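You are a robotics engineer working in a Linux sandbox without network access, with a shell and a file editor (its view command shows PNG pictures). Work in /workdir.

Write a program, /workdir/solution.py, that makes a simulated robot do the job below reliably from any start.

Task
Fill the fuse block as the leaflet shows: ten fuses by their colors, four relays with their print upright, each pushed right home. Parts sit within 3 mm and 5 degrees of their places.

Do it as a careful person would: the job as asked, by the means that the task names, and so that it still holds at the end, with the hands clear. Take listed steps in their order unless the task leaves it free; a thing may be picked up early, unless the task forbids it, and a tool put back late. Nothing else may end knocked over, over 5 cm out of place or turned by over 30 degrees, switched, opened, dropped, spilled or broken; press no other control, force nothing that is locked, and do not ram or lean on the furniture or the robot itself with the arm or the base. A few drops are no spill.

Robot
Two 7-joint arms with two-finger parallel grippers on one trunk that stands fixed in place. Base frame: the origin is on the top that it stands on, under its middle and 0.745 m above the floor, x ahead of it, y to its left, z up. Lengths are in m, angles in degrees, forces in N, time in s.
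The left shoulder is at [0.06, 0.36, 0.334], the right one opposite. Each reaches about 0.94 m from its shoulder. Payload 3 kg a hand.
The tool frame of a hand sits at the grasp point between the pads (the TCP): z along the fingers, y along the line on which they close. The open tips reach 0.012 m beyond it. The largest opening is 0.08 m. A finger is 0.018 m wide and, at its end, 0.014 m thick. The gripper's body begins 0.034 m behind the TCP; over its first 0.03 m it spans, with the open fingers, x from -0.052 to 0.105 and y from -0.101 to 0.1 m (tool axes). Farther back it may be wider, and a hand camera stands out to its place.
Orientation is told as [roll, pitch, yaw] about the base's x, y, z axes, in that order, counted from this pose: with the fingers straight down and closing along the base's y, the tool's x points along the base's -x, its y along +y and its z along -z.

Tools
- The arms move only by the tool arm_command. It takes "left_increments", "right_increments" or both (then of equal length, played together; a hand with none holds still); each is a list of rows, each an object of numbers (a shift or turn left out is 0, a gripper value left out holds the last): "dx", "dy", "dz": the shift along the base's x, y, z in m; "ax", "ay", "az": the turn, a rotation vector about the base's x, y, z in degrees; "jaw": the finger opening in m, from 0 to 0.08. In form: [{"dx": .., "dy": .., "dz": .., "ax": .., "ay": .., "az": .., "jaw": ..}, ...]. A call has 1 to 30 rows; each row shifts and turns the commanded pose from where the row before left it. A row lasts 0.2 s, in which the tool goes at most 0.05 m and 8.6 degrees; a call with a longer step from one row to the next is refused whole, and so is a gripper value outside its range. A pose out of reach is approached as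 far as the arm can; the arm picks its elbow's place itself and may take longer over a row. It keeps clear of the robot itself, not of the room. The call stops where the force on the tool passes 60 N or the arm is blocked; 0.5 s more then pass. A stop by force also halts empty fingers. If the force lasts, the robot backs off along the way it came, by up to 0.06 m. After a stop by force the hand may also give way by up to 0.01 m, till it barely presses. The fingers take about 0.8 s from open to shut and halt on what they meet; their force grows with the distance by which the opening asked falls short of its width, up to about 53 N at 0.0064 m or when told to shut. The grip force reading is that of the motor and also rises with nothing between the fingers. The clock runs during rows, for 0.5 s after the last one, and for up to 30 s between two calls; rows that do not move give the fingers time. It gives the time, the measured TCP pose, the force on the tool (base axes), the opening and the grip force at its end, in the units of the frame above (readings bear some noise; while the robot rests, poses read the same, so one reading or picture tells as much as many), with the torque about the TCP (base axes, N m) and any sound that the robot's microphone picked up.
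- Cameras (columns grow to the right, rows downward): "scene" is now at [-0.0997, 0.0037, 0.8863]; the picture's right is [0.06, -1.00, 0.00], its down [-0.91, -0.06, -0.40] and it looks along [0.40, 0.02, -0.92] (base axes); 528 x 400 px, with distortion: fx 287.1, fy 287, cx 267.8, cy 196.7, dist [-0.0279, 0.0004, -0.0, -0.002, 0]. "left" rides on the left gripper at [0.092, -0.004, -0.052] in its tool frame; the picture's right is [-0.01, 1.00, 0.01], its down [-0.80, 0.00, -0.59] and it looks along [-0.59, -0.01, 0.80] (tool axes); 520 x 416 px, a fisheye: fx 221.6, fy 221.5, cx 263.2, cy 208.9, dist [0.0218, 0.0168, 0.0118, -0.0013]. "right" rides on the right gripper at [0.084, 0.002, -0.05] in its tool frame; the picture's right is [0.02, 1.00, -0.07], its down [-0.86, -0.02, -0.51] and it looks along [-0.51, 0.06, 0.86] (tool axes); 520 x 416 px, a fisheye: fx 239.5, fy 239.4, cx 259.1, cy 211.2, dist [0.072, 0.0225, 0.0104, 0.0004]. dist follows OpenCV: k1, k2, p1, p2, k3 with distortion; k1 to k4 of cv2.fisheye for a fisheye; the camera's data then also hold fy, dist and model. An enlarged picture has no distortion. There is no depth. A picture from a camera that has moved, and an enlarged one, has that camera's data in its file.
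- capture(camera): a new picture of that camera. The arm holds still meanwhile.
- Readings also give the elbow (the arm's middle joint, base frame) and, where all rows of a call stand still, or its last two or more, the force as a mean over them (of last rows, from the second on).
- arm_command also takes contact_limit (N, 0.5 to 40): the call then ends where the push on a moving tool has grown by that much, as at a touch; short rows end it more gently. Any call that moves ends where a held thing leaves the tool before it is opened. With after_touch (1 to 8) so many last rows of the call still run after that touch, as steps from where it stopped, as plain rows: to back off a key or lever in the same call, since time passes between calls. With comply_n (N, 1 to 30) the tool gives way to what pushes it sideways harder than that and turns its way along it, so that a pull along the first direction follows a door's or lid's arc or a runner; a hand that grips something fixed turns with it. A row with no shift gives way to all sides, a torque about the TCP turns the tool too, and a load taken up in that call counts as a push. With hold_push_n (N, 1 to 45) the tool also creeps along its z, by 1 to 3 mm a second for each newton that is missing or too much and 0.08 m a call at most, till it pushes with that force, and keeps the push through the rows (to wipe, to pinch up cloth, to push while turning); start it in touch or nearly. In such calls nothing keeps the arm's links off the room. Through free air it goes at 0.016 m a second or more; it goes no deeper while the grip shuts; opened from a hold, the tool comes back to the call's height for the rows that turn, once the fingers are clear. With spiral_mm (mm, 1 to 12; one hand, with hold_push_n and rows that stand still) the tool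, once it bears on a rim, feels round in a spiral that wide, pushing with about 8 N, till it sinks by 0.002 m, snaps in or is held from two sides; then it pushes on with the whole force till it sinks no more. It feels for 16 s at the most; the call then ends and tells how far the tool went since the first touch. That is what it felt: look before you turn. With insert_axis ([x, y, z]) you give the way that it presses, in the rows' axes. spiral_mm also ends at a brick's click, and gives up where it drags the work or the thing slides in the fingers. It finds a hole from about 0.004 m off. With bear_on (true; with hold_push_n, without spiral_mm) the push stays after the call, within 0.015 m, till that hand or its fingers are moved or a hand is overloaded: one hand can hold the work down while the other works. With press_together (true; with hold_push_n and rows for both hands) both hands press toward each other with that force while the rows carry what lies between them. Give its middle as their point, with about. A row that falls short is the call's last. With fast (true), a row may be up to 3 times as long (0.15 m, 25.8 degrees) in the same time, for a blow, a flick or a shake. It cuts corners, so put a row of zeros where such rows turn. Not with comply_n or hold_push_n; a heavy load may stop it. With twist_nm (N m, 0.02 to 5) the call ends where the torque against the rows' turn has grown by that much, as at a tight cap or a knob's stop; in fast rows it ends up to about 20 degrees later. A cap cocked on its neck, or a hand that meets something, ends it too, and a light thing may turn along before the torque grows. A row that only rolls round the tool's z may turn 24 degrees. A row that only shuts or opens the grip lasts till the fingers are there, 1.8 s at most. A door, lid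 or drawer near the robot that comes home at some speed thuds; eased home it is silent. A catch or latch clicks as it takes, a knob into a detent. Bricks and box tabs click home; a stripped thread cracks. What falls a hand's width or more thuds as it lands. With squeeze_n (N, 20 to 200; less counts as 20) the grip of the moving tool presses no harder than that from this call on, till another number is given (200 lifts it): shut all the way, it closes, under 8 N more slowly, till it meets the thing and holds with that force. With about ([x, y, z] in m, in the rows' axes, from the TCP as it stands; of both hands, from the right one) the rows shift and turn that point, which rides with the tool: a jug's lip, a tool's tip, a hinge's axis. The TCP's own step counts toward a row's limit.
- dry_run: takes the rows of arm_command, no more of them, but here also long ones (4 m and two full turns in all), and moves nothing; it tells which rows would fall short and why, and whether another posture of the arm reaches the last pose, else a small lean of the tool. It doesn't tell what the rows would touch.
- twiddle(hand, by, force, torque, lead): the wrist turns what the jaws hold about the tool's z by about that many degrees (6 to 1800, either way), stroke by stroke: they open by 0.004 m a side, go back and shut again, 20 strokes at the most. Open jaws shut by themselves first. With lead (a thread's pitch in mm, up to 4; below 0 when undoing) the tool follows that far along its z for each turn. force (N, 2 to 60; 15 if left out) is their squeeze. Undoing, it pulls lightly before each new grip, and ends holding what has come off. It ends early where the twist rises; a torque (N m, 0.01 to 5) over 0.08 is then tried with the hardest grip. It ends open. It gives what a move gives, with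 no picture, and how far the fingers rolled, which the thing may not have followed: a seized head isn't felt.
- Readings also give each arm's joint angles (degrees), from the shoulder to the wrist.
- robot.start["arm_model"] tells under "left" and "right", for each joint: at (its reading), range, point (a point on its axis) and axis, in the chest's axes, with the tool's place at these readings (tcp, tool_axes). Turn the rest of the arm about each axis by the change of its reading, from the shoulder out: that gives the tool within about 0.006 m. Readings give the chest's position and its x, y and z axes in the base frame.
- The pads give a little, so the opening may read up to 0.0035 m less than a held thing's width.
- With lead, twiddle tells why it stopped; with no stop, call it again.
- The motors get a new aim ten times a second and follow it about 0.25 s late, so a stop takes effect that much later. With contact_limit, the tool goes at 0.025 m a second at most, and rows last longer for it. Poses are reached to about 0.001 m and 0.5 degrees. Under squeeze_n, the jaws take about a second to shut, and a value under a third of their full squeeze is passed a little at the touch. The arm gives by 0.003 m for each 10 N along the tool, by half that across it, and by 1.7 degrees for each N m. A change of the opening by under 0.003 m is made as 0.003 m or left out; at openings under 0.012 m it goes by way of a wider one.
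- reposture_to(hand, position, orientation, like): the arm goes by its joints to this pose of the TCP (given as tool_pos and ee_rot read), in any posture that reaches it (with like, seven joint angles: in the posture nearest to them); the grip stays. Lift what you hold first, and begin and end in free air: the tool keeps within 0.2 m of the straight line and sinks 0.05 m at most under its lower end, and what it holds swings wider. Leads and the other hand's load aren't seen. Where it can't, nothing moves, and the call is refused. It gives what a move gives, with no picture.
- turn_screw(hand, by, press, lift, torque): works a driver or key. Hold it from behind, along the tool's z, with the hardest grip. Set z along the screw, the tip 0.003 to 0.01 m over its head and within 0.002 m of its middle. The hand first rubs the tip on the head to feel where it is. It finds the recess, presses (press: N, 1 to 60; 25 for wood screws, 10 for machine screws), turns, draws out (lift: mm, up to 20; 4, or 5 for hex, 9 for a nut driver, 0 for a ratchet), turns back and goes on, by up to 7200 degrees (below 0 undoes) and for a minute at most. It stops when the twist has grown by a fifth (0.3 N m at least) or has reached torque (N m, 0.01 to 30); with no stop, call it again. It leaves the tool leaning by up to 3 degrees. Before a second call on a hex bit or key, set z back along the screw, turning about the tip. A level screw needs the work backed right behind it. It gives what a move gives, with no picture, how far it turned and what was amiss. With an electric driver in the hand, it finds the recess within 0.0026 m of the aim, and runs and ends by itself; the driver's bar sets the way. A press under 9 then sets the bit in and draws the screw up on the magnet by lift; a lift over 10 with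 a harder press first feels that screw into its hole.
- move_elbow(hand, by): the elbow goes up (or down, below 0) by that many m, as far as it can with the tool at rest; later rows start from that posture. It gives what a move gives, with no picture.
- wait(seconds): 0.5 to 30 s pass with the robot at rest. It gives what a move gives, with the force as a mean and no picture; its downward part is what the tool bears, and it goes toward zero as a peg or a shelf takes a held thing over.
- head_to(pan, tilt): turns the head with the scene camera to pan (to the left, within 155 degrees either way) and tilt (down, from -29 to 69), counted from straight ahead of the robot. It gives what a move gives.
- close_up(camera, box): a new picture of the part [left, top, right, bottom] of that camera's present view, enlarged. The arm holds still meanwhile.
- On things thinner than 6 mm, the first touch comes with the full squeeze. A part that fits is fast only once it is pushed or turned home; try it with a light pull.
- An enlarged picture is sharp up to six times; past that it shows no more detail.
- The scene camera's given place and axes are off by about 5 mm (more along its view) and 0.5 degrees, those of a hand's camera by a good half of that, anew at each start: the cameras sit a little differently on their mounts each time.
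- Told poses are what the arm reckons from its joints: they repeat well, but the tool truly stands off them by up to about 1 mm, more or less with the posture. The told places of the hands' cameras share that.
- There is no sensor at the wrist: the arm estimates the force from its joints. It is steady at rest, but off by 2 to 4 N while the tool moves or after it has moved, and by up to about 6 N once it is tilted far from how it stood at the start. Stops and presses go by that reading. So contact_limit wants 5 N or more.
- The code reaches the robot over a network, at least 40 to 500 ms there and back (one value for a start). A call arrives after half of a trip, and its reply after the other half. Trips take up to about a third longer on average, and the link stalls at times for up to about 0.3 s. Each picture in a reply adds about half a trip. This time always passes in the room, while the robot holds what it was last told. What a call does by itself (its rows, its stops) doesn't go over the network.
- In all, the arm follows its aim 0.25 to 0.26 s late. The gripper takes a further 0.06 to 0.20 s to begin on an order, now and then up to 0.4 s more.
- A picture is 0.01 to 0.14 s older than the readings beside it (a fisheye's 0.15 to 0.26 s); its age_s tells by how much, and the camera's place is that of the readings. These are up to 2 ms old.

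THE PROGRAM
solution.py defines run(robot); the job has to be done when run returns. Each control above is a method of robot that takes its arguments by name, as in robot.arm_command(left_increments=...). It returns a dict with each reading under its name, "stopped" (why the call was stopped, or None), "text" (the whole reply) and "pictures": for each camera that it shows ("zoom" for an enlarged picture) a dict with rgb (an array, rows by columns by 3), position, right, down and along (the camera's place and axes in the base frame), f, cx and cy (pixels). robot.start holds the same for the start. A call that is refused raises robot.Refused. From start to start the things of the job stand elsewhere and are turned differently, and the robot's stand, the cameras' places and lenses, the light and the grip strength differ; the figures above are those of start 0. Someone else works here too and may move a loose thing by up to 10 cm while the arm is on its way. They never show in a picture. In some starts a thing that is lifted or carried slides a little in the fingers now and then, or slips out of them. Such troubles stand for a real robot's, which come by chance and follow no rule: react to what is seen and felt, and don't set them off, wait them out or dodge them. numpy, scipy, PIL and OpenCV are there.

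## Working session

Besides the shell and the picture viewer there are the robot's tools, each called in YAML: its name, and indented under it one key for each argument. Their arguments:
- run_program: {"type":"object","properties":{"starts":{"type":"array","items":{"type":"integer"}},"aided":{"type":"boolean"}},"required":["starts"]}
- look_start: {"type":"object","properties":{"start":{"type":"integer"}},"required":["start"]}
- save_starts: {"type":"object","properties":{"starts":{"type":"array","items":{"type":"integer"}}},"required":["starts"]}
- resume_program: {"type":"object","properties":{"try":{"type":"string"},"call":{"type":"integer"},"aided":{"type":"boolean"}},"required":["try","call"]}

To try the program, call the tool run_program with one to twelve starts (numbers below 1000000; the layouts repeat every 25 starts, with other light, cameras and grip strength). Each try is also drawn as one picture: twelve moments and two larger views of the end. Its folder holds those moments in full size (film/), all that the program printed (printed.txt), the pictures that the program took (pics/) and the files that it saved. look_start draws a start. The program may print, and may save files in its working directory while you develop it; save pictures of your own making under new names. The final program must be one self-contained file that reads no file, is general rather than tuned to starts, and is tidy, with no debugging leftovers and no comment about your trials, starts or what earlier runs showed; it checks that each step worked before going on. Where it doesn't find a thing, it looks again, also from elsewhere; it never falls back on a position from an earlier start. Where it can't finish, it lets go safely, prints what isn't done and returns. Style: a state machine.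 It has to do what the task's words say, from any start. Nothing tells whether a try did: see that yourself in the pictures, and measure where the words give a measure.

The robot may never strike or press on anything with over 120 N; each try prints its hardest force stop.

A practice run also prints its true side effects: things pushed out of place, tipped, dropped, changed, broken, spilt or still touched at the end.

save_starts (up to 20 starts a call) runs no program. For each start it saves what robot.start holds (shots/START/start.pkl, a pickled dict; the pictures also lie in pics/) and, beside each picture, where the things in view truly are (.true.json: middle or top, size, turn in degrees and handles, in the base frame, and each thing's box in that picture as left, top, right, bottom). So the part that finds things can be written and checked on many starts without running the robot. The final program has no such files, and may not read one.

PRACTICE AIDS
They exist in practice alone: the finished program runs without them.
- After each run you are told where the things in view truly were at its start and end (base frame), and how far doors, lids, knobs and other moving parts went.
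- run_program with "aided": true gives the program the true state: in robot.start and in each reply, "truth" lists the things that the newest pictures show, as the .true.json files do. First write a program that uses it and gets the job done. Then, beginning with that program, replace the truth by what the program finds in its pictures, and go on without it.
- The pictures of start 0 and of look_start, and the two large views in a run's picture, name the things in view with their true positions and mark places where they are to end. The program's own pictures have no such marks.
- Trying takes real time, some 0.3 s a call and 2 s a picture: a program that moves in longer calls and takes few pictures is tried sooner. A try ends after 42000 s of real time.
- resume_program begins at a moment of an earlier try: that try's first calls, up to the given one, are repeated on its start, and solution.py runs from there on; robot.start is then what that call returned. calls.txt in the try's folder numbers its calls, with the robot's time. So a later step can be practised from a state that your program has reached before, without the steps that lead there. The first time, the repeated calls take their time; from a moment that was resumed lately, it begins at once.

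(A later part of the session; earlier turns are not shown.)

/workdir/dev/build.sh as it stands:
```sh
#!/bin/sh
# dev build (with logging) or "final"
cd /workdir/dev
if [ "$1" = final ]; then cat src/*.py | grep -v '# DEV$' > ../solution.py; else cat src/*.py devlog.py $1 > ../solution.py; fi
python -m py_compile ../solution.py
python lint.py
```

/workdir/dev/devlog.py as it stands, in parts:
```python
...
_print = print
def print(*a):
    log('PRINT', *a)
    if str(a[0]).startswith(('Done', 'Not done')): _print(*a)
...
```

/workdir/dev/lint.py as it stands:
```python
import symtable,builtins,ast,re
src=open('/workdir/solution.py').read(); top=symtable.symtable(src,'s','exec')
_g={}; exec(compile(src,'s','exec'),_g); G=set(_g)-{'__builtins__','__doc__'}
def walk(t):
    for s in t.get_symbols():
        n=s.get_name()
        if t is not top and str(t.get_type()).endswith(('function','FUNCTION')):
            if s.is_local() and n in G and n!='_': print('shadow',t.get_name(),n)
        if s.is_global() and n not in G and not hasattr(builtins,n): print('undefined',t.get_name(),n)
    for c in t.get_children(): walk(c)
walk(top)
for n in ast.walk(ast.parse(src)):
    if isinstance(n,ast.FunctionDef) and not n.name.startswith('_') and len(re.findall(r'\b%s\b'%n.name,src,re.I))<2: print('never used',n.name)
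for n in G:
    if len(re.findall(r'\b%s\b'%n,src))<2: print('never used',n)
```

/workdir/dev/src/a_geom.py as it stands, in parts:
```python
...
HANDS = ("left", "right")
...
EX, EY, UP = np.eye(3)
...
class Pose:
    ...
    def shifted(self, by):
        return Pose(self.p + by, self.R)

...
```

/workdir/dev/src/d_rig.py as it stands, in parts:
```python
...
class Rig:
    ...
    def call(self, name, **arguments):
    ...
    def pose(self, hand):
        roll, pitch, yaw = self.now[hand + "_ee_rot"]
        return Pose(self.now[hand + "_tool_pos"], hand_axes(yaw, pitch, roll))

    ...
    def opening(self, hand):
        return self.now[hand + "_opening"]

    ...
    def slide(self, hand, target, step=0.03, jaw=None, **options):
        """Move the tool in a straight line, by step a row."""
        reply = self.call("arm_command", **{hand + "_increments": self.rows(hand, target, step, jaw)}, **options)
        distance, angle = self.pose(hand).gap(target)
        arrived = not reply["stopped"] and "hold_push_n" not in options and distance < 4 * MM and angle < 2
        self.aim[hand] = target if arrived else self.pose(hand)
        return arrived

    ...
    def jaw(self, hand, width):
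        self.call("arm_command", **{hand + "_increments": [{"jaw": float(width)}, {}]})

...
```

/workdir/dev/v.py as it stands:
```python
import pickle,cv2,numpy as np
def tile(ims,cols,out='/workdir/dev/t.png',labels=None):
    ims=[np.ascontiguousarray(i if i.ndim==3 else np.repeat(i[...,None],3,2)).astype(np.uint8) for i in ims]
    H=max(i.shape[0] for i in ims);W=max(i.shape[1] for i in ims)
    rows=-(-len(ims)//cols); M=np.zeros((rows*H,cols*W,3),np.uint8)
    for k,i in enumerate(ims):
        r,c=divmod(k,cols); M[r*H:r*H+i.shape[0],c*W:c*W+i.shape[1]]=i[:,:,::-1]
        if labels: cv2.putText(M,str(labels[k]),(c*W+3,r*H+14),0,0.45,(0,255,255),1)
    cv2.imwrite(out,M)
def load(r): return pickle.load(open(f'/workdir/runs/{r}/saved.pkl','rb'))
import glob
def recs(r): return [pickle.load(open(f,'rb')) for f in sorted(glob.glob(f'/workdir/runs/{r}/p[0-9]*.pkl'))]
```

```bash
cd /workdir/runs; r=025_start103; sed -n '504,590p' $r/log.txt | cut -c1-235 | sed 's/stopped in row//'; echo ...; sed -n '728,830p' $r/log.txt | grep -vE "repos|close_up|CAND" | cut -c1-200
```

```text
PLAN relay 1 from the left  fit left 0.4 [ 0.434 -0.289  0.004] [0. 0. 0.]
== PICK relay 1 from the left
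   #385 607.3 repos r [0.3, -0.6203, 0.3597] [0.2, 0.1, -0.1] 0.08 [-0.3, 0.7, 0.2] [-37, -36, -8, 148, -5, 67, -42] dq 1 
   #386 610.5 repos l [0.5503, 0.1972, 0.3804] [15.7, 6.7, -48.7] 0.049 [1.1, 1.3, -1.5] [18, -7, 5, 121, -17, 66, -18] dq 2 
   #387 612.9 repos l [0.4299, -0.2787, 0.1246] [0.1, 0.1, -69.6] 0.049 [-0.7, 1.1, -0.9] [53, 48, 8, 77, -8, 55, -5] dq 1 
   #388 614.6 arm_c l [0.431, -0.2798, 0.1239] [0.1, 0.1, -69.6] 0.0391 [-0.4, 1.0, -1.2] [53, 48, 8, 76, -8, 55, -5]  
   #389 close_up left [169, 119, 336, 286] wall 868 cpu 171
CONFIRM 0.53 0.48 [-0.  -0.4  0. ]
   #390 616.1 arm_c l [0.4305, -0.2798, 0.0534] [0.1, 0.1, -69.6] 0.0391 [1.3, -0.4, -0.5] [53, 55, 8, 75, -9, 49, -5]  
   #391 619.0 arm_c l [0.4302, -0.2802, 0.0084] [0.1, 0.1, -69.6] 0.0391 [1.6, 1.5, -0.7] [54, 60, 7, 72, -9, 47, -5]  
   #392 620.4 arm_c l [0.4302, -0.2802, 0.0083] [0.1, 0.1, -69.6] 0.027 [1.8, 1.5, -0.7] [54, 60, 7, 72, -9, 47, -5]  
   #393 622.5 arm_c l [0.4301, -0.2793, 0.124] [0.1, 0.1, -69.6] 0.027 [1.0, 0.6, -0.7] [53, 48, 9, 77, -8, 55, -5]  
   #394 close_up left [160, 224, 367, 409] wall 878 cpu 171
  GRIP 0.64 [-0.6 -0.4 -0.5] [ 0.3 -0.1 -0.3] *
  GRIP 0.64 [-0.8 -0.3 -0.4] [ 0.1 -0.1 -0.5] 
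  GRIP 0.61 [-12.4   0.2  11.4] [-0.2 24.4 -0.9] 
== HAND_OVER relay 1 from the left
MEET 1.5 0.6 [0.35       0.12247989 0.17      ]
   #395 625.1 repos l [0.4145, -0.0887, 0.1761] [-24.8, -22.8, -83.4] 0.027 [-0.6, -1.6, -0.2] [31, 18, 13, 121, 40, 48, -73] dq 1 
   #396 627.5 repos l [0.3505, 0.143, 0.1559] [0.3, -44.8, -90.0] 0.0268 [-0.3, -2.6, 0.1] [12, -11, 15, 164, 89, 41, -141] dq 1 
   #397 629.6 repos r [0.5079, -0.2637, 0.3228] [8.9, -33.4, 53.2] 0.08 [1.0, -0.7, 0.2] [8, -20, -4, 146, 42, 45, -79] dq 1 
   #398 631.6 repos r [0.3493, 0.059, 0.2333] [-0.3, -44.8, 90.0] 0.08 [1.1, -1.4, 0.0] [50, -3, 4, 144, 90, 23, -117] dq 6 
   #399 632.6 arm_c r [0.3499, 0.0973, 0.195] [0.3, -44.9, 89.6] 0.045 [0.2, 0.5, -0.1] [52, 6, 5, 137, 99, 21, -124]  
   #400 close_up left [160, 226, 366, 410] wall 897 cpu 171
   #401 close_up right [174, 137, 321, 284] wall 898 cpu 171
  GRIP 0.62 [ 0.2  0.5 -0. ] [-0.5 -1.2 -0.2] *
  GRIP 0.62 [ 0.2  0.5 -0. ] [-0.5 -1.1 -0.1] 
  GRIP 0.61 [ 0.4  0.4 -0.2] [-0.8 -0.7 -0.3] 
   #402 633.9 arm_c r [0.3514, 0.1085, 0.1847] [0.2, -43.9, 90.5] 0.045 [1.4, -0.2, 0.8] [57, 9, 1, 135, 99, 21, -124]  
   #403 635.4 arm_c r [0.3508, 0.1223, 0.17] [0.1, -43.9, 90.5] 0.045 [1.4, -0.1, 1.6] [57, 12, 2, 132, 102, 21, -126]  
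   #404 636.6 arm_c r [0.3508, 0.1222, 0.1701] [0.1, -43.9, 90.5] 0.026 [0.6, -1.2, 1.6] [57, 12, 2, 132, 102, 21, -126]  
   #405 637.7 arm_c l [0.3506, 0.1423, 0.1561] [0.3, -44.8, -90.1] 0.0449 [-0.4, -2.5, 0.3] [12, -11, 15, 164, 89, 41, -141]  
   #406 638.9 arm_c l [0.3494, 0.2063, 0.2196] [0.3, -44.8, -90.1] 0.0449 [1.3, -2.8, -0.3] [4, -29, 7, 170, 66, 53, -128]  
== INSERT relay 1 from the left
   #407 641.8 repos l [0.2997, 0.6202, 0.3599] [0.1, 0.0, 0.2] 0.0449 [0.9, 0.7, -1.9] [-38, -36, -7, 148, -5, 67, -42] dq 1 
   #408 644.6 repos r [0.3602, 0.0415, 0.1477] [20.0, -11.8, 44.0] 0.026 [0.6, 0.9, 0.1] [54, 8, -1, 141, 51, 23, -39] dq 3 
   #409 647.4 repos r [0.3535, -0.0476, 0.1243] [0.1, 0.0, -0.9] 0.026 [0.6, -1.5, 1.0] [47, 3, 0, 151, 0, 25, 47] dq 1 
   #410 648.2 arm_c r [0.3536, -0.0475, 0.1243] [0.1, 0.0, -0.9] 0.026 [0.5, -1.7, 0.9] [47, 3, 0, 151, 0, 25, 47]  
   #411 649.1 arm_c r [0.3536, -0.048, 0.0973] [0.1, 0.0, -0.9] 0.026 [-0.2, -1.0, 0.2] [47, 8, 0, 151, 0, 20, 47]  
   #412 close_up right [159, 164, 339, 339] wall 921 cpu 171
  GRIP 0.62 [-0.2  1.   1.8] [0.5 0.5 0.2] 
  GRIP 0.63 [-0.1  1.2  1.7] [ 0.5  0.8 -0.6] *
  GRIP 0.63 [-0.2  1.1  1.8] [ 0.5  0.7 -0.4] 
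   #413 651.3 arm_c r [0.3535, -0.0489, 0.07] [0.4, -0.5, -1.4] 0.026 [-0.3, 0.4, 1.2] [47, 13, 0, 150, 0, 15, 48]  
   #414 654.4 arm_c r [0.3522, -0.0481, 0.0669] [0.9, -1.0, -2.0] 0.026 [-1.4, -0.9, 1.2] [47, 13, 0, 151, 0, 13, 49]  the right went: [-0.0014, 0.001, -0.0009] |  1 (right hand): the force on the tool passed its limit at
INSERTED False [ 1.1  0.8 -9.7]
   #415 655.6 arm_c r [0.3532, -0.0491, 0.0985] [0.5, -1.0, -2.0] 0.026 [-0.6, -0.4, -1.8] [47, 8, 0, 151, 0, 19, 49]  
   #416 close_up right [162, 162, 340, 336] wall 932 cpu 171
  GRIP 0.63 [-0.4 -0.1 -1. ] [0.2 0.5 0.3] *
  GRIP 0.63 [-0.4 -0.  -0.9] [0.2 0.3 0.2] 
  GRIP 0.63 [-0.3 -0.3 -1. ] [0.7 0.5 1.5] 
   #417 657.9 arm_c r [0.3525, -0.0486, 0.0695] [0.8, -1.4, -1.5] 0.026 [0.4, -0.6, 0.7] [47, 13, 0, 151, -1, 13, 49]  
   #418 659.2 arm_c r [0.3535, -0.0486, 0.0647] [0.7, -1.3, -1.5] 0.0262 [0.7, -1.2, 0.8] [47, 14, 0, 151, -1, 13, 49]   1 (right hand): the force on the tool passed its limit at 84 N 
INSERTED False [-0.7  0.4 -8.4]
   #419 660.3 arm_c r [0.3534, -0.0489, 0.0981] [0.7, -1.4, -1.5] 0.0262 [0.2, -0.6, 1.0] [47, 8, 0, 152, -1, 18, 49]  
   #420 close_up right [161, 164, 340, 338] wall 940 cpu 171
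  GRIP 0.62 [ 0.   0.7 -1.9] [-1.5  0.3  0.7] 
  GRIP 0.62 [-0.   0.8 -1.8] [-1.5  0.1  0.5] 
  GRIP 0.64 [ 0.2  0.5 -2. ] [-2.1  0.3  1.5] *
   #421 662.7 arm_c r [0.3534, -0.0481, 0.0681] [-1.3, -1.3, 0.1] 0.0262 [1.1, -0.5, 1.7] [48, 13, -2, 150, -4, 16, 51]  
   #422 671.5 arm_c r [0.352, -0.0475, 0.055] [-1.3, -2.3, -0.9] 0.0262 [0.0, -0.4, 1.0] [50, 16, -3, 150, -6, 13, 54]  the right went: [-0.0005, 0.0001, -0.0078] | heard: snap |  1 (right hand): it sank and bears again, 
INSERTED True [ 1.2  1.3 -0.7]
   #423 672.6 arm_c r [0.3519, -0.0477, 0.055] [-0.9, -2.4, -0.9] 0.0331 [-0.3, -0.6, 0.0] [50, 16, -3, 150, -6, 12, 54]  
   #424 674.1 arm_c r [0.3519, -0.048, 0.1253] [-0.9, -2.4, -0.9] 0.0331 [-0.1, 0.8, -0.6] [49, 3, -2, 152, -5, 23, 52]  
== PRESS relay 1 from the left
   #425 675.2 repos r [0.354, -0.0476, 0.1241] [0.2, 0.1, -1.3] 0.0331 [0.7, -0.3, 0.9] [48, 3, -1, 151, 0, 25, 47] dq 2 
   #426 676.2 arm_c r [0.3539, -0.0477, 0.124] [0.1, 0.2, -1.4] 0.0 [-0.1, -0.2, 1.0] [48, 3, -1, 151, 0, 25, 47]  
   #427 676.9 arm_c r [0.3542, -0.0478, 0.1121] [0.1, 0.2, -1.4] 0.0 [-0.1, 0.3, 0.3] [48, 5, -1, 151, 1, 23, 47]  
   #428 679.9 arm_c r [0.3546, -0.0471, 0.0683] [0.2, 0.1, -1.3] 0.0 [0.2, 0.1, 3.6] [45, 13, 1, 150, 0, 15, 48]  
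   #429 681.0 arm_c r [0.3548, -0.047, 0.0681] [0.2, -0.1, -1.4] 0.0 [0.3, -0.1, 9.0] [45, 13, 0, 150, 0, 15, 48]  
   #430 682.2 arm_c r [0.3552, -0.047, 0.068] [0.2, 0.0, -1.4] 0.0 [-0.7, -1.6, 14.4] [45, 13, 0, 150, 0, 15, 48]  
   #431 683.3 arm_c r [0.3554, -0.047, 0.0679] [0.2, 0.0, -1.3] 0.0 [-1.9, -1.2, 19.6] [45, 14, 1, 150, 0, 15, 48]  
   #432 684.5 arm_c r [0.3554, -0.047, 0.0671] [0.2, -0.1, -1.4] 0.0 [-0.1, -1.2, 22.1] [45, 14, 0, 150, 0, 15, 48]  
   #433 685.6 arm_c r [0.3554, -0.047, 0.0671] [0.2, -0.1, -1.4] 0.0 [-1.5, -3.1, 28.2] [45, 14, 0, 150, 0, 15, 48]  
   #434 686.8 arm_c r [0.3554, -0.047, 0.0671] [0.3, -0.1, -1.4] 0.0 [-1.9, -1.6, 32.5] [45, 14, 1, 150, 0, 15, 48]  
   #435 687.9 arm_c r [0.3554, -0.047, 0.0671] [0.3, -0.1, -1.4] 0.0 [-3.2, -2.9, 38.1] [45, 14, 1, 150, 0, 15, 48]  
   #436 689.0 arm_c r [0.3554, -0.047, 0.0671] [0.4, -0.2, -1.4] 0.0 [-1.0, -2.2, 42.1] [45, 14, 0, 150, 0, 15, 48]  
   #437 690.2 arm_c r [0.3554, -0.047, 0.067] [0.4, -0.2, -1.4] 0.0 [-2.3, -3.4, 47.6] [45, 14, 0, 150, 0, 15, 48]  
   #438 691.3 arm_c r [0.3554, -0.047, 0.067] [0.4, -0.3, -1.4] 0.0 [-2.8, -1.9, 52.2] [45, 14, 1, 150, 0, 15, 48]  
   #439 692.5 arm_c r [0.3554, -0.0471, 0.067] [0.5, -0.4, -1.4] 0.0 [-0.7, -0.9, 56.2] [45, 14, 0, 150, 0, 15, 48]  
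   #440 694.0 arm_c r [0.3554, -0.047, 0.0672] [0.3, -0.2, -1.4] 0.0 [-0.9, -0.1, 4.2] [45, 14, 0, 150, 0, 15, 48]  
   #441 695.4 arm_c r [0.3551, -0.0473, 0.1239] [0.4, -0.3, -1.4] 0.0 [0.7, 0.7, 0.5] [45, 3, 1, 151, 0, 24, 48]  
== CHOOSE relay 1 from the left
PLAN relay 2 from the left  fit right 1.3 [ 0.393 -0.39   0.005] [0. 0. 0.]
== PICK relay 2 from the left
   #442 698.4 repos r [0.4212, -0.2285, 0.1257] [-0.1, -0.2, 55.8] 0.0 [-0.5, 1.8, 0.7] [29, -2, -9, 159, 0, 22, -35] dq 11 
   #443 701.2 repos r [0.3967, -0.3991, 0.1245] [0.1, -0.1, 113.0] 0.0 [0.3, -0.1, 0.7] [-5, -8, -1, 167, 0, 21, -119] dq 2 
...
PLAN relay 4 from the left  move right 7.9 [ 0.207 -0.398  0.004] [0. 0. 0.]
== PICK relay 4 from the left
   #550 866.7 arm_c r [0.2048, -0.4022, 0.1271] [-0.2, 41.9, -24.4] 0.0479 [1.4, 0.3, 0.3] [-145, 29, 114, 171, -23, 69, 24]  
CONFIRM 0.56 0.29 [-0.8  0.7  0. ]
   #552 868.4 arm_c r [0.2042, -0.4015, 0.0566] [-0.1, 42.1, -24.4] 0.0479 [-0.1, 0.2, 1.7] [-95, 13, 67, 170, -16, 48, 15]  
   #553 871.4 arm_c r [0.2037, -0.4016, 0.0106] [-0.1, 42.1, -24.4] 0.0479 [1.4, 1.4, 1.0] [-78, 26, 42, 165, -34, 43, 28]  
   #554 872.7 arm_c r [0.204, -0.4012, 0.0105] [-0.1, 42.1, -24.3] 0.0352 [0.0, 1.2, 0.7] [-78, 27, 42, 165, -34, 43, 28]  
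   #555 875.7 arm_c r [0.2037, -0.4025, 0.1266] [0.3, 42.0, -24.4] 0.0352 [-0.2, 2.0, -0.8] [-74, -28, 64, 170, 28, 71, -19]  
   #556 877.2 arm_c r [0.3097, -0.4337, 0.1264] [0.2, 42.1, -24.5] 0.0352 [-0.1, 0.8, 0.6] [-97, 6, 76, 152, -2, 67, 8]  
  GRIP 0.70 [ 0.3  0.6 -2.1] [ 0.4 -0.2  1. ] 
  GRIP 0.70 [ 0.4  0.6 -2.1] [ 0.3 -0.3  0.9] 
  GRIP 0.70 [ 0.4  0.5 -2.2] [ 0.4 -0.3  1.1] *
== LAY relay 4 from the left
   #560 885.6 arm_c r [0.0989, -0.0929, 0.1282] [1.3, 42.4, 0.8] 0.0352 [1.2, 0.3, -0.2] [43, -8, 20, 165, 49, 57, 21]  
   #561 887.2 arm_c r [0.0989, -0.0936, 0.0454] [1.4, 42.4, 0.8] 0.0352 [0.0, 0.9, 1.4] [43, 12, 20, 161, 55, 42, 10]  
   #562 889.7 arm_c r [0.0993, -0.0931, 0.0108] [1.3, 42.4, 0.8] 0.0352 [-0.4, 0.8, 2.7] [45, 20, 19, 158, 58, 37, 5]  
   #563 890.8 arm_c r [0.0993, -0.0931, 0.0108] [1.3, 42.4, 0.8] 0.0451 [-0.7, 0.7, 1.9] [45, 20, 19, 158, 58, 37, 5]  
   #564 893.0 arm_c r [0.099, -0.0932, 0.1279] [1.3, 42.3, 0.7] 0.0451 [0.2, 1.4, -1.0] [44, -8, 19, 165, 49, 57, 21]  
   #565 893.9 arm_c r [0.1445, -0.1136, 0.1281] [1.4, 42.5, 0.8] 0.0451 [-2.0, 0.2, -0.5] [38, -7, 14, 164, 41, 59, 18]  
STUDY relay [ 0.1    -0.0881  0.005 ] [0. 1. 0.] score 0.51 hue -165 sat 0.04 False 3
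== CHOOSE relay 4 from the left
PLAN relay 4 from the left  fit left 1.2 [ 0.1   -0.088  0.005] [0. 0. 0.]
== PICK relay 4 from the left
   #577 916.2 arm_c l [0.0995, -0.0978, 0.1246] [-0.2, 0.0, 90.1] 0.039 [1.1, 1.4, -0.6] [62, 8, 22, 145, -7, 27, -179]  
CONFIRM 0.58 0.44 [-0.1 -0.7  0. ]
   #579 917.6 arm_c l [0.0995, -0.0987, 0.0545] [-0.1, -0.1, 89.5] 0.039 [1.5, 1.0, 0.9] [65, 20, 16, 143, -18, 18, -171]  
   #580 920.6 arm_c l [0.0993, -0.0991, 0.009] [-0.1, -0.1, 89.6] 0.039 [1.2, 1.5, -0.7] [67, 28, 12, 140, -27, 13, -165]  
   #581 921.7 arm_c l [0.0993, -0.0992, 0.0091] [-0.1, 0.0, 89.6] 0.0268 [1.2, 1.5, -0.9] [67, 28, 12, 140, -27, 13, -165]  
   #582 923.9 arm_c l [0.1, -0.0984, 0.1232] [0.0, -0.1, 89.6] 0.0268 [1.0, -1.1, -0.7] [54, 9, 29, 145, -9, 27, -178]  
   #583 924.8 arm_c l [0.1476, -0.0939, 0.1233] [0.0, -0.1, 89.6] 0.0268 [0.1, 0.0, -1.5] [49, 9, 27, 144, -9, 27, -184]  
  GRIP 0.66 [-1.9 -0.2 -0.1] [-0.4 -0.8  0.3] *
  GRIP 0.65 [-2.7 -0.1  0.2] [-0.3 -1.   0.1] 
  GRIP 0.57 [-2.3  0.3  1.9] [-0.3 18.4 -1.1] 
== HAND_OVER relay 4 from the left
MEET 1.3 0.6 [0.35       0.12247989 0.17      ]
   #588 934.4 arm_c r [0.35, 0.0978, 0.1948] [0.0, -44.6, 90.1] 0.0451 [1.9, -0.1, 0.8] [54, 6, 4, 137, 99, 21, -124]  
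  GRIP 0.59 [ 1.  -0.7 -0. ] [0.9 0.4 1.1] *
  GRIP 0.60 [ 1.2 -0.7 -0.2] [0.9 0.6 1.2] 
  GRIP 0.59 [ 1.3 -0.7 -0.3] [0.7 0.4 1.3] 
   #591 935.7 arm_c r [0.3491, 0.1084, 0.1848] [0.0, -44.7, 89.0] 0.0451 [0.6, -0.8, 0.7] [54, 9, 4, 135, 103, 20, -126]  
   #592 937.4 arm_c r [0.3492, 0.1224, 0.1696] [0.0, -44.6, 89.0] 0.0451 [0.9, -0.3, 1.5] [55, 12, 5, 132, 106, 19, -129]  
   #593 939.0 arm_c r [0.35, 0.1218, 0.1699] [-0.2, -45.0, 88.7] 0.0261 [3.0, 2.0, 0.9] [55, 12, 5, 132, 107, 19, -130]  
   #594 940.3 arm_c l [0.3501, 0.1427, 0.1564] [-1.0, -44.7, -89.3] 0.0449 [0.8, -2.8, 0.9] [16, -11, 10, 164, 87, 41, -140]  
   #595 941.5 arm_c l [0.3501, 0.2067, 0.2206] [-1.0, -44.7, -89.3] 0.0449 [1.7, -4.1, -0.7] [8, -29, 3, 169, 64, 52, -126]  
== INSERT relay 4 from the left
== LAY relay 4 from the left
   #599 953.7 arm_c r [0.1096, 0.082, 0.1246] [0.0, -0.2, -90.1] 0.0261 [0.7, 1.2, 0.0] [4, 26, 73, 145, -45, 36, -154]  
   #600 955.2 arm_c r [0.1097, 0.0816, 0.0616] [0.0, -0.2, -90.1] 0.0261 [1.9, 0.4, 0.6] [19, 32, 55, 142, -58, 31, -145]  
   #601 957.5 arm_c r [0.1097, 0.0825, 0.0276] [-0.1, -0.2, -90.1] 0.0261 [0.5, -0.6, 0.9] [25, 37, 48, 139, -65, 29, -140]  
   #602 958.7 arm_c r [0.1097, 0.0825, 0.0274] [-0.1, -0.2, -90.1] 0.037 [0.7, -0.6, 0.5] [25, 37, 48, 139, -65, 29, -140]  
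   #603 960.6 arm_c r [0.1096, 0.0816, 0.1247] [0.0, -0.1, -90.0] 0.037 [0.2, 0.7, -1.2] [4, 25, 73, 145, -44, 36, -154]  
   #604 961.6 arm_c r [0.1581, 0.0979, 0.1239] [-0.2, -0.2, -90.1] 0.037 [0.2, -0.2, 0.5] [4, 28, 69, 140, -46, 38, -159]  
STUDY relay [0.1115 0.0811 0.0099] [-0.28  0.04  0.96] score 0.07 hue 55 sat 0.29 False 3
== SURVEY relay 4 from the left
```

```bash
cd /workdir/dev; cat > trace.py <<'E'
"""trace.py run kind [from to]: print changes of true places of parts of that kind"""
import pickle,glob,sys,numpy as np
r,kind=sys.argv[1:3]; a,b=(map(int,sys.argv[3:5]) if len(sys.argv)>3 else (0,99999)); known=[]
for f in sorted(glob.glob(f'/workdir/runs/{r}/p[0-9]*.pkl')):
    n=int(f[-8:-4]); d=pickle.load(open(f,'rb'))
    for t in d['truth'] or []:
        if kind in t['name']:
            c=np.array(t['centre'])
            if not any(np.linalg.norm(c-k)<0.0015 and abs(t['tilt']-tl)<3 for k,tl in known):
                known.append((c,t['tilt']))
                if a<=n<=b: print(n,t['name'],t['centre'],'yaw',t['yaw'],'tilt',t['tilt'])
E
python trace.py 025_start103 relay; sed -n '424,462p' ../runs/025_start103/log.txt | grep -v repos | cut -c1-220; grep -E "#(59[6-9]|60[0-9]|61[0-5]) " ../runs/025_start103/log.txt | cut -c1-200
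```

```text
7 cube relay [0.18, -0.232, 0.005] yaw 77.0 tilt 90
7 cube relay [0.185, -0.319, 0.005] yaw -101.0 tilt 90
7 cube relay [0.432, -0.284, 0.005] yaw 111.0 tilt 90
7 cube relay [0.395, -0.395, 0.005] yaw -67.0 tilt 90
17 relay holder [0.311, -0.331, 0.0] yaw -49.0 tilt 0
284 cube relay [0.246, -0.159, 0.122] yaw -23.0 tilt 90
294 cube relay [0.122, 0.082, 0.005] yaw 3.0 tilt 90
343 cube relay [0.205, -0.403, 0.005] yaw -114.0 tilt 90
394 cube relay [0.432, -0.284, 0.121] yaw -48.0 tilt 90
400 cube relay [0.35, 0.137, 0.157] yaw 90.0 tilt 45
412 cube relay [0.354, -0.048, 0.077] yaw -1.0 tilt 1
416 cube relay [0.354, -0.05, 0.079] yaw -2.0 tilt 2
420 cube relay [0.354, -0.048, 0.081] yaw -1.0 tilt 4
445 cube relay [0.354, -0.048, 0.037] yaw -1.0 tilt 0
450 cube relay [0.395, -0.395, 0.12] yaw 165.0 tilt 90
456 cube relay [0.351, 0.108, 0.157] yaw -89.0 tilt 46
470 cube relay [0.352, -0.102, 0.079] yaw -1.0 tilt 1
499 cube relay [0.353, -0.102, 0.037] yaw -1.0 tilt 0
505 cube relay [0.154, 0.098, 0.121] yaw -82.0 tilt 90
510 cube relay [0.351, 0.101, 0.159] yaw -89.0 tilt 45
523 cube relay [0.352, -0.155, 0.079] yaw 0.0 tilt 1
551 cube relay [0.352, -0.156, 0.037] yaw -1.0 tilt 0
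557 cube relay [0.311, -0.435, 0.12] yaw -95.0 tilt 90
567 cube relay [0.1, -0.093, 0.005] yaw -90.0 tilt 90
584 cube relay [0.148, -0.088, 0.119] yaw -34.0 tilt 90
609 cube relay [0.301, -0.615, 0.342] yaw 1.0 tilt 2
621 cube relay [0.624, -0.794, -0.734] yaw -167.0 tilt 77
622 cube relay [0.623, -0.792, -0.734] yaw -167.0 tilt 83
624 cube relay [0.623, -0.791, -0.735] yaw -167.0 tilt 90
846 cube relay [0.353, -0.048, 0.111] yaw -1.0 tilt 0
850 cube relay [0.351, -0.209, 0.078] yaw -2.0 tilt 3
880 cube relay [0.351, -0.209, 0.037] yaw -1.0 tilt 0
PLAN relay 1 from the left  pinch left 8.5 [ 0.186 -0.314  0.003] [ 0.035 -0.035  0.   ]
== DRAG relay 1 from the left
   #330 526.5 arm_c l [0.1881, -0.3178, 0.1269] [-0.1, -28.8, -162.3] 0.0499 [0.2, -1.1, 0.9] [29, 57, 54, 94, -20, 48, -80]  
   #331 close_up left [141, 32, 347, 229] wall 752 cpu 154
CONFIRM 0.55 0.45 [ 0.2 -0.6  0. ]
   #332 527.7 arm_c l [0.188, -0.3186, 0.0699] [-0.1, -28.9, -162.9] 0.0499 [-1.0, -0.8, 0.8] [32, 63, 51, 92, -22, 44, -82]  
   #333 530.6 arm_c l [0.1884, -0.3189, 0.0268] [0.4, -29.0, -163.7] 0.0498 [-1.4, -0.1, 5.4] [34, 67, 48, 89, -23, 42, -84]  
   #334 532.0 arm_c l [0.1882, -0.3185, 0.0243] [0.2, -28.8, -163.6] 0.0 [-1.2, -1.4, 0.1] [34, 67, 48, 89, -23, 42, -83]  
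   #335 535.1 arm_c l [0.2229, -0.3534, 0.0262] [0.1, -28.9, -163.6] 0.0 [0.8, -0.3, 0.0] [38, 72, 48, 75, -22, 50, -87]  
   #336 536.5 arm_c l [0.2236, -0.3535, 0.0266] [0.2, -28.9, -163.5] 0.049 [0.5, 0.1, 0.7] [38, 72, 48, 74, -22, 50, -87]  
   #337 538.4 arm_c l [0.2236, -0.3531, 0.1269] [0.2, -28.8, -163.5] 0.049 [0.2, 1.2, -0.5] [35, 63, 52, 79, -19, 55, -84]  
   #338 539.8 arm_c l [0.3389, -0.3492, 0.127] [0.1, -29.0, -163.6] 0.049 [-1.3, -0.5, 0.7] [35, 69, 49, 59, -18, 69, -94]  
   #343 close_up right [177, 126, 329, 278] wall 774 cpu 155
   #345 close_up right [191, 140, 314, 263] wall 776 cpu 155
   #347 close_up right [179, 127, 326, 274] wall 781 cpu 155
STUDY relay [ 0.2271 -0.3336  0.0058] [-0.26 -0.73  0.64] score 0.06 hue 52 sat 0.30 False 3
== SURVEY relay 1 from the left
   #349 close_up right [173, 16, 348, 176] wall 785 cpu 155
   #350 close_up right [168, 110, 354, 299] wall 786 cpu 155
   #352 close_up right [156, 14, 352, 206] wall 788 cpu 155
   #353 close_up right [162, 136, 345, 311] wall 789 cpu 155
   #355 close_up right [164, 14, 344, 175] wall 792 cpu 155
   #356 close_up right [158, 109, 350, 301] wall 793 cpu 155
   #358 close_up right [156, 14, 352, 206] wall 795 cpu 155
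   #359 close_up right [162, 135, 345, 311] wall 796 cpu 155
   #596 947.3 repos l [0.2995, 0.6207, 0.3602] [0.1, -0.1, 0.1] 0.0449 [1.8, 0.0, -1.4] [-38, -36, -8, 148, -5, 67, -42] dq 1 
   #597 950.0 repos r [0.269, 0.145, 0.184] [-22.6, -7.6, -178.2] 0.0261 [1.5, 0.1, -0.3] [33, 10, 34, 137, 32, 19, -144] dq 0 
   #598 952.6 repos r [0.1577, 0.0973, 0.1248] [0.0, -0.2, -90.0] 0.0261 [1.0, -0.2, -1.0] [4, 28, 69, 140, -46, 38, -159] dq 0 
   #599 953.7 arm_c r [0.1096, 0.082, 0.1246] [0.0, -0.2, -90.1] 0.0261 [0.7, 1.2, 0.0] [4, 26, 73, 145, -45, 36, -154]  
   #600 955.2 arm_c r [0.1097, 0.0816, 0.0616] [0.0, -0.2, -90.1] 0.0261 [1.9, 0.4, 0.6] [19, 32, 55, 142, -58, 31, -145]  
   #601 957.5 arm_c r [0.1097, 0.0825, 0.0276] [-0.1, -0.2, -90.1] 0.0261 [0.5, -0.6, 0.9] [25, 37, 48, 139, -65, 29, -140]  
   #602 958.7 arm_c r [0.1097, 0.0825, 0.0274] [-0.1, -0.2, -90.1] 0.037 [0.7, -0.6, 0.5] [25, 37, 48, 139, -65, 29, -140]  
   #603 960.6 arm_c r [0.1096, 0.0816, 0.1247] [0.0, -0.1, -90.0] 0.037 [0.2, 0.7, -1.2] [4, 25, 73, 145, -44, 36, -154]  
   #604 961.6 arm_c r [0.1581, 0.0979, 0.1239] [-0.2, -0.2, -90.1] 0.037 [0.2, -0.2, 0.5] [4, 28, 69, 140, -46, 38, -159]  
   #605 964.6 repos r [0.467, -0.278, 0.2106] [19.7, 11.2, 132.6] 0.037 [0.4, -0.1, -1.4] [-17, -5, 35, 142, -17, 57, -101] dq 0 
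   #606 967.4 repos r [0.3007, -0.6199, 0.3596] [0.1, -0.1, 0.2] 0.037 [0.9, -0.5, -1.2] [-37, -36, -8, 148, -5, 67, -42] dq 1 
   #607 969.5 repos l [0.4071, 0.2835, 0.2491] [-4.3, 14.0, -26.5] 0.0449 [-0.1, 0.0, -0.5] [1, -18, 10, 149, 4, 64, -17] dq 0 
   #608 971.3 repos l [0.1412, 0.0426, 0.1439] [-3.6, 30.1, -53.2] 0.0449 [-0.1, 0.6, 0.5] [36, -1, 33, 150, 14, 60, 7] dq 3 
   #609 close_up left [180, 123, 341, 284] wall 1400 cpu 184
   #610 973.1 repos l [0.2016, 0.0339, 0.1716] [-34.4, 32.7, -93.2] 0.0449 [0.0, 1.8, -0.8] [60, 9, -1, 133, 13, 82, -30] dq 2 
   #611 close_up left [195, 139, 327, 270] wall 1404 cpu 184
   #612 975.5 repos l [0.2569, -0.0877, 0.2858] [-41.4, -2.4, -73.3] 0.0449 [-1.4, -0.3, 0.9] [54, 0, -1, 127, 41, 72, -41] dq 16 
   #613 978.4 repos l [0.1812, 0.0369, 0.2637] [9.2, -37.0, -82.9] 0.0449 [1.5, -2.7, 0.1] [99, -29, -8, 164, 114, -20, -110] dq 1 
   #614 980.0 repos l [0.0695, 0.1296, 0.1619] [5.5, -9.3, -71.8] 0.0449 [1.0, -0.5, -1.2] [122, -11, -16, 161, 151, -27, -119] dq 2 
   #615 close_up left [187, 130, 334, 277] wall 1415 cpu 185
```

```bash
cd /workdir/dev; python - <<'E'
from lib import *
for n in (609,611,615,617,618,620,621,622):
    f=f'/workdir/runs/025_start103/p{n:04d}.pkl'
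    try: d=pickle.load(open(f,'rb'))
    except: continue
    print(n,d['hand'],d['now']['time_s'],d['now']['right_tool_pos'],d['now']['right_opening'],d['now']['right_finger_force'],[(t['centre'],t['tilt'],t['yaw']) for t in d['truth'] if t['name']=='cube relay'])
E
grep -E "#(61[5-9]|62[0-4]) " ../runs/025_start103/log.txt | cut -c1-220; ls ../runs/025_start103 | grep -v pkl; ls ../runs/025_start103/pics | wc -l;  ls ../runs/025_start103/pics | sed -n '200,215p'; grep -n "heard" ../runs/02[35]*/log.txt | grep -v snap | cut -c1-250
```

```text
609 left 971.3 [0.3005, -0.6201, 0.3597] 0.037 0.1 [([0.352, -0.156, 0.037], 0, -1.0), ([0.301, -0.615, 0.342], 2, 1.0), ([0.354, -0.048, 0.037], 0, -1.0), ([0.353, -0.102, 0.037], 0, -1.0)]
611 left 973.1 [0.3007, -0.62, 0.3597] 0.037 0.1 [([0.352, -0.156, 0.037], 0, -1.0), ([0.301, -0.615, 0.342], 2, 1.0), ([0.354, -0.048, 0.037], 0, -1.0), ([0.353, -0.102, 0.037], 0, -1.0)]
615 left 980.0 [0.3006, -0.62, 0.3597] 0.037 0.1 [([0.352, -0.156, 0.037], 0, -1.0), ([0.301, -0.615, 0.342], 1, 1.0), ([0.354, -0.048, 0.037], 0, -1.0), ([0.353, -0.102, 0.037], 0, -1.0)]
621 right 991.9 [0.4579, -0.447, 0.3578] 0.037 0.0 [([0.352, -0.156, 0.037], 0, -1.0), ([0.624, -0.794, -0.734], 77, -167.0), ([0.354, -0.048, 0.037], 0, -1.0), ([0.353, -0.102, 0.037], 0, -1.0)]
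622 right 991.9 [0.4579, -0.447, 0.3578] 0.037 0.0 [([0.352, -0.156, 0.037], 0, -1.0), ([0.623, -0.792, -0.734], 83, -167.0), ([0.354, -0.048, 0.037], 0, -1.0), ([0.353, -0.102, 0.037], 0, -1.0)]
   #615 close_up left [187, 130, 334, 277] wall 1415 cpu 185
   #616 983.2 repos l [0.2442, 0.0796, 0.2482] [-14.3, -32.6, -29.8] 0.0449 [0.8, -2.3, -1.0] [88, -28, -9, 164, 117, -19, -79] dq 2 
   #617 985.5 repos l [0.4739, 0.2356, 0.3233] [-34.5, -43.5, -5.3] 0.0449 [0.9, -2.3, -0.3] [35, -32, -19, 160, 76, 18, -73] dq 1 
   #618 987.7 repos l [0.3866, 0.5469, 0.3417] [-31.9, -36.7, 6.3] 0.0449 [0.4, -3.3, -0.6] [-15, -37, -30, 156, 35, 55, -66] dq 1 
   #619 989.4 repos l [0.3003, 0.6205, 0.3607] [0.1, -0.1, 0.0] 0.0449 [-0.2, 0.9, -0.6] [-37, -36, -8, 148, -5, 67, -42] dq 0 
   #620 991.9 repos r [0.4579, -0.447, 0.3578] [-15.8, 35.9, -8.6] 0.037 [-1.2, 1.0, -0.4] [-10, -2, 5, 116, -13, 102, 0] dq 2 heard: thud, thud
   #621 close_up right [172, 16, 347, 175] wall 1436 cpu 186
   #622 close_up right [167, 110, 354, 299] wall 1437 cpu 186
   #623 993.7 repos r [0.3255, -0.3878, 0.3651] [-1.9, 25.7, -0.3] 0.037 [1.4, 1.2, 0.0] [-2, -34, -1, 144, -3, 96, -2] dq 0 
   #624 close_up right [156, 14, 352, 206] wall 1439 cpu 186
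calls.txt
film
film.png
log.txt
pics
printed.txt
solution.py
770
127_zoom.png
1282_zoom.json
1282_zoom.png
1292_zoom.json
1292_zoom.png
1294_zoom.json
1294_zoom.png
1296_zoom.json
1296_zoom.png
1298_zoom.json
1298_zoom.png
129_zoom.json
129_zoom.png
1300_zoom.json
1300_zoom.png
1302_zoom.json
../runs/025_start101/log.txt:1429:   #1070 1623.4 arm_c r [0.3973, -0.3789, 0.1235] [0.0, 0.0, 6.5] 0.0257 [1.2, -0.3, 0.0] [-5, -8, 2, 167, 1, 21, -10]  heard: pop
../runs/025_start103/log.txt:825:   #620 991.9 repos r [0.4579, -0.447, 0.3578] [-15.8, 35.9, -8.6] 0.037 [-1.2, 1.0, -0.4] [-10, -2, 5, 116, -13, 102, 0] dq 2 heard: thud, thud
../runs/025_start103/log.txt:1124:   #845 1341.3 arm_c l [0.3534, -0.048, 0.1273] [4.6, 3.9, -179.9] 0.0268 [1.9, -0.5, -0.8] [41, 11, 11, 141, -7, 21, -120]  heard: pop
../runs/025_start122/log.txt:1521:   #1088 2219.8 repos l [0.2101, -0.1203, 0.1273] [0.0, -3.6, 133.1] 0.0 [1.5, -0.7, 1.7] [70, 13, 2, 134, 1, 35, -156] dq 105 heard: thud | stopped (left hand): the held thing left the tool
```

```bash
cd /workdir/dev; sed -n '600,604p' ../runs/025_start103/calls.txt; cat > x_stick.py <<'E'

class R2(Rig):
    def __init__(s, robot):
        s.robot = robot; s.now = robot.start; s.aim = {h: s.pose(h) for h in HANDS}
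def run(robot):
    rig = R2(robot); h = 'right'
    def show(tag):
        T = rig.call('close_up', camera=h, box=[140, 150, 370, 380])['truth']; p = rig.pose(h).p
        t = min((t for t in T if t['name'] == 'cube relay'), key=lambda t: np.linalg.norm(t['centre'][:2] - p[:2]))
        _print(tag, t['centre'], t['tilt'], rig.now[h + '_tool_pos'], rig.opening(h), rig.now[h + '_ft_force'])
    show('held')
    low = rig.aim[h]
    rig.jaw(h, 0.037); show('open')
    rig.slide(h, low.shifted(0.03 * UP), 0.015); show('up')
    rig.slide(h, low, 0.005); show('down')
    rig.jaw(h, 0.05); show('wider')
    rig.slide(h, low.shifted(0.03 * UP), 0.015); show('up')
    rig.slide(h, low.shifted(-0.003 * UP), 0.003); show('pushed')
    rig.slide(h, low.shifted(0.03 * UP), 0.015); show('up')
E
./build.sh x_stick.py | grep -v "undefined top"
```

```text
600 955.2 s arm_command
601 957.5 s arm_command
602 958.7 s arm_command
603 960.6 s arm_command
604 961.6 s arm_command
```

resume_program:
  try: "025_start103"
  call: 601
  aided: true

```text
start 103: the program crashed; ended at 983 s after 1 calls; force stops 4, the hardest at 70 N; side effects: cube relay0 is still touched; picture: runs/026_start103/film.png
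truly, at the start (base frame, m): maxi fuse middle [0.177, 0.133, -0.005], turned 96.0 degrees; maxi fuse middle [0.201, -0.058, -0.005], turned -122.0 degrees; maxi fuse middle [0.195, 0.056, -0.005], turned -8.0 degrees; maxi fuse middle [0.26, 0.008, -0.005], turned 126.0 degrees; maxi fuse middle [0.42, 0.043, -0.005], turned -27.0 degrees; maxi fuse middle [0.34, 0.101, 0.013], turned -1.0 degrees; maxi fuse middle [0.34, 0.077, 0.013], turned 179.0 degrees; maxi fuse middle [0.34, 0.125, 0.013], turned -4.0 degrees; maxi fuse middle [0.36, 0.006, -0.005], turned 178.0 degrees; cube relay middle [0.18, -0.232, 0.005], turned 77.0 degrees; cube relay middle [0.185, -0.319, 0.005], turned -101.0 degrees; cube relay middle [0.432, -0.284, 0.005], turned 111.0 degrees; cube relay middle [0.395, -0.395, 0.005], turned -67.0 degrees; outlet nut middle [0.421, 0.243, -0.003], turned -67.0 degrees; rusty thermostat middle [0.341, 0.256, 0.023], turned -94.0 degrees; outlet nut middle [0.477, 0.396, -0.003], turned -148.0 degrees
truly, at the end (base frame, m): maxi fuse middle [0.108, -0.004, -0.005], turned -68.0 degrees; maxi fuse middle [0.177, 0.133, -0.005], turned 96.0 degrees; maxi fuse middle [0.201, -0.058, -0.005], turned -122.0 degrees; maxi fuse middle [0.195, 0.056, -0.005], turned -8.0 degrees; maxi fuse middle [0.176, -0.132, -0.005], turned 30.0 degrees; maxi fuse middle [0.42, 0.043, -0.005], turned -27.0 degrees; maxi fuse middle [0.34, 0.101, 0.013], turned -1.0 degrees; maxi fuse middle [0.34, 0.077, 0.013], turned 179.0 degrees; maxi fuse middle [0.34, 0.125, 0.013], turned -4.0 degrees; maxi fuse middle [0.36, 0.006, -0.005], turned 178.0 degrees; cube relay middle [0.352, -0.155, 0.037], turned -1.0 degrees; cube relay middle [0.11, 0.083, 0.009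], turned -90.0 degrees; cube relay middle [0.354, -0.048, 0.037], turned -1.0 degrees; cube relay middle [0.353, -0.102, 0.037], turned -1.0 degrees; fuse holder middle [0.308, 0.101, 0.0], turned -91.0 degrees; thermostat holder middle [0.302, 0.26, 0.008], turned -94.0 degrees
Traceback (most recent call last):
  File "solution.py", line 2099, in run
    show('held')
    ~~~~^^^^^^^^
  File "solution.py", line 2096, in show
    T = rig.call('close_up', camera=h, box=[140, 150, 370, 380])['truth']; p = rig.pose(h).p
        ~~~~~~~~^^^^^^^^^^^^^^^^^^^^^^^^^^^^^^^^^^^^^^^^^^^^^^^^
  File "solution.py", line 2063, in _logged
    err={a: (m.error.p, m.error.R) for a, m in self.mount.items()}), open('p%04d.pkl' % _n[0], 'wb'))
                                               ^^^^^^^^^^
AttributeError: 'R2' object has no attribute 'mount'
```

```bash
cd /workdir/dev; sed -i 's/s.robot = robot; /s.robot = robot; s.mount = {}; /' x_stick.py; ./build.sh x_stick.py | grep -v "undefined top"
```

```text
(no output)
```

resume_program:
  try: "025_start103"
  call: 601
  aided: true

```text
start 103: the program ran to its end; ended at 994 s after 15 calls; force stops 0; side effects: none; picture: runs/027_start103/film.png
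truly, at the start (base frame, m): maxi fuse middle [0.177, 0.133, -0.005], turned 96.0 degrees; maxi fuse middle [0.201, -0.058, -0.005], turned -122.0 degrees; maxi fuse middle [0.195, 0.056, -0.005], turned -8.0 degrees; maxi fuse middle [0.26, 0.008, -0.005], turned 126.0 degrees; maxi fuse middle [0.42, 0.043, -0.005], turned -27.0 degrees; maxi fuse middle [0.34, 0.101, 0.013], turned -1.0 degrees; maxi fuse middle [0.34, 0.077, 0.013], turned 179.0 degrees; maxi fuse middle [0.34, 0.125, 0.013], turned -4.0 degrees; maxi fuse middle [0.36, 0.006, -0.005], turned 178.0 degrees; cube relay middle [0.18, -0.232, 0.005], turned 77.0 degrees; cube relay middle [0.185, -0.319, 0.005], turned -101.0 degrees; cube relay middle [0.432, -0.284, 0.005], turned 111.0 degrees; cube relay middle [0.395, -0.395, 0.005], turned -67.0 degrees; outlet nut middle [0.421, 0.243, -0.003], turned -67.0 degrees; rusty thermostat middle [0.341, 0.256, 0.023], turned -94.0 degrees; outlet nut middle [0.477, 0.396, -0.003], turned -148.0 degrees
truly, at the end (base frame, m): maxi fuse middle [0.108, -0.004, -0.005], turned -68.0 degrees; maxi fuse middle [0.177, 0.133, -0.005], turned 96.0 degrees; maxi fuse middle [0.201, -0.058, -0.005], turned -122.0 degrees; maxi fuse middle [0.195, 0.056, -0.005], turned -8.0 degrees; maxi fuse middle [0.176, -0.132, -0.005], turned 30.0 degrees; maxi fuse middle [0.42, 0.043, -0.005], turned -27.0 degrees; maxi fuse middle [0.34, 0.101, 0.013], turned -1.0 degrees; maxi fuse middle [0.34, 0.077, 0.013], turned 179.0 degrees; maxi fuse middle [0.34, 0.125, 0.013], turned -4.0 degrees; maxi fuse middle [0.36, 0.006, -0.005], turned 178.0 degrees; cube relay middle [0.352, -0.155, 0.037], turned -1.0 degrees; cube relay middle [0.11, 0.083, 0.009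], turned -90.0 degrees; cube relay middle [0.354, -0.048, 0.037], turned -1.0 degrees; cube relay middle [0.353, -0.102, 0.037], turned -1.0 degrees; fuse holder middle [0.308, 0.101, 0.0], turned -91.0 degrees; new thermostat middle [0.263, 0.263, 0.023], turned -94.0 degrees
held [0.11, 0.083, 0.009] 1 [0.1102, 0.0827, 0.0282] 0.026 [0.7, -1.0, 3.9]
open [0.11, 0.083, 0.009] 0 [0.1102, 0.0825, 0.0273] 0.037 [0.6, -0.3, 1.4]
up [0.11, 0.083, 0.009] 0 [0.1103, 0.0826, 0.0574] 0.037 [0.3, -0.6, -1.5]
down [0.11, 0.083, 0.009] 0 [0.11, 0.0826, 0.0269] 0.037 [-0.5, -0.2, 0.9]
wider [0.11, 0.083, 0.009] 0 [0.11, 0.0826, 0.027] 0.0499 [-0.4, -0.2, 0.7]
up [0.11, 0.083, 0.009] 0 [0.1103, 0.0824, 0.057] 0.0499 [0.4, 0.6, -1.3]
pushed [0.11, 0.083, 0.009] 0 [0.1103, 0.0821, 0.0251] 0.0499 [-0.5, 0.9, 1.9]
up [0.11, 0.083, 0.009] 0 [0.1105, 0.0823, 0.0574] 0.0499 [0.7, 1.1, -0.8]
```

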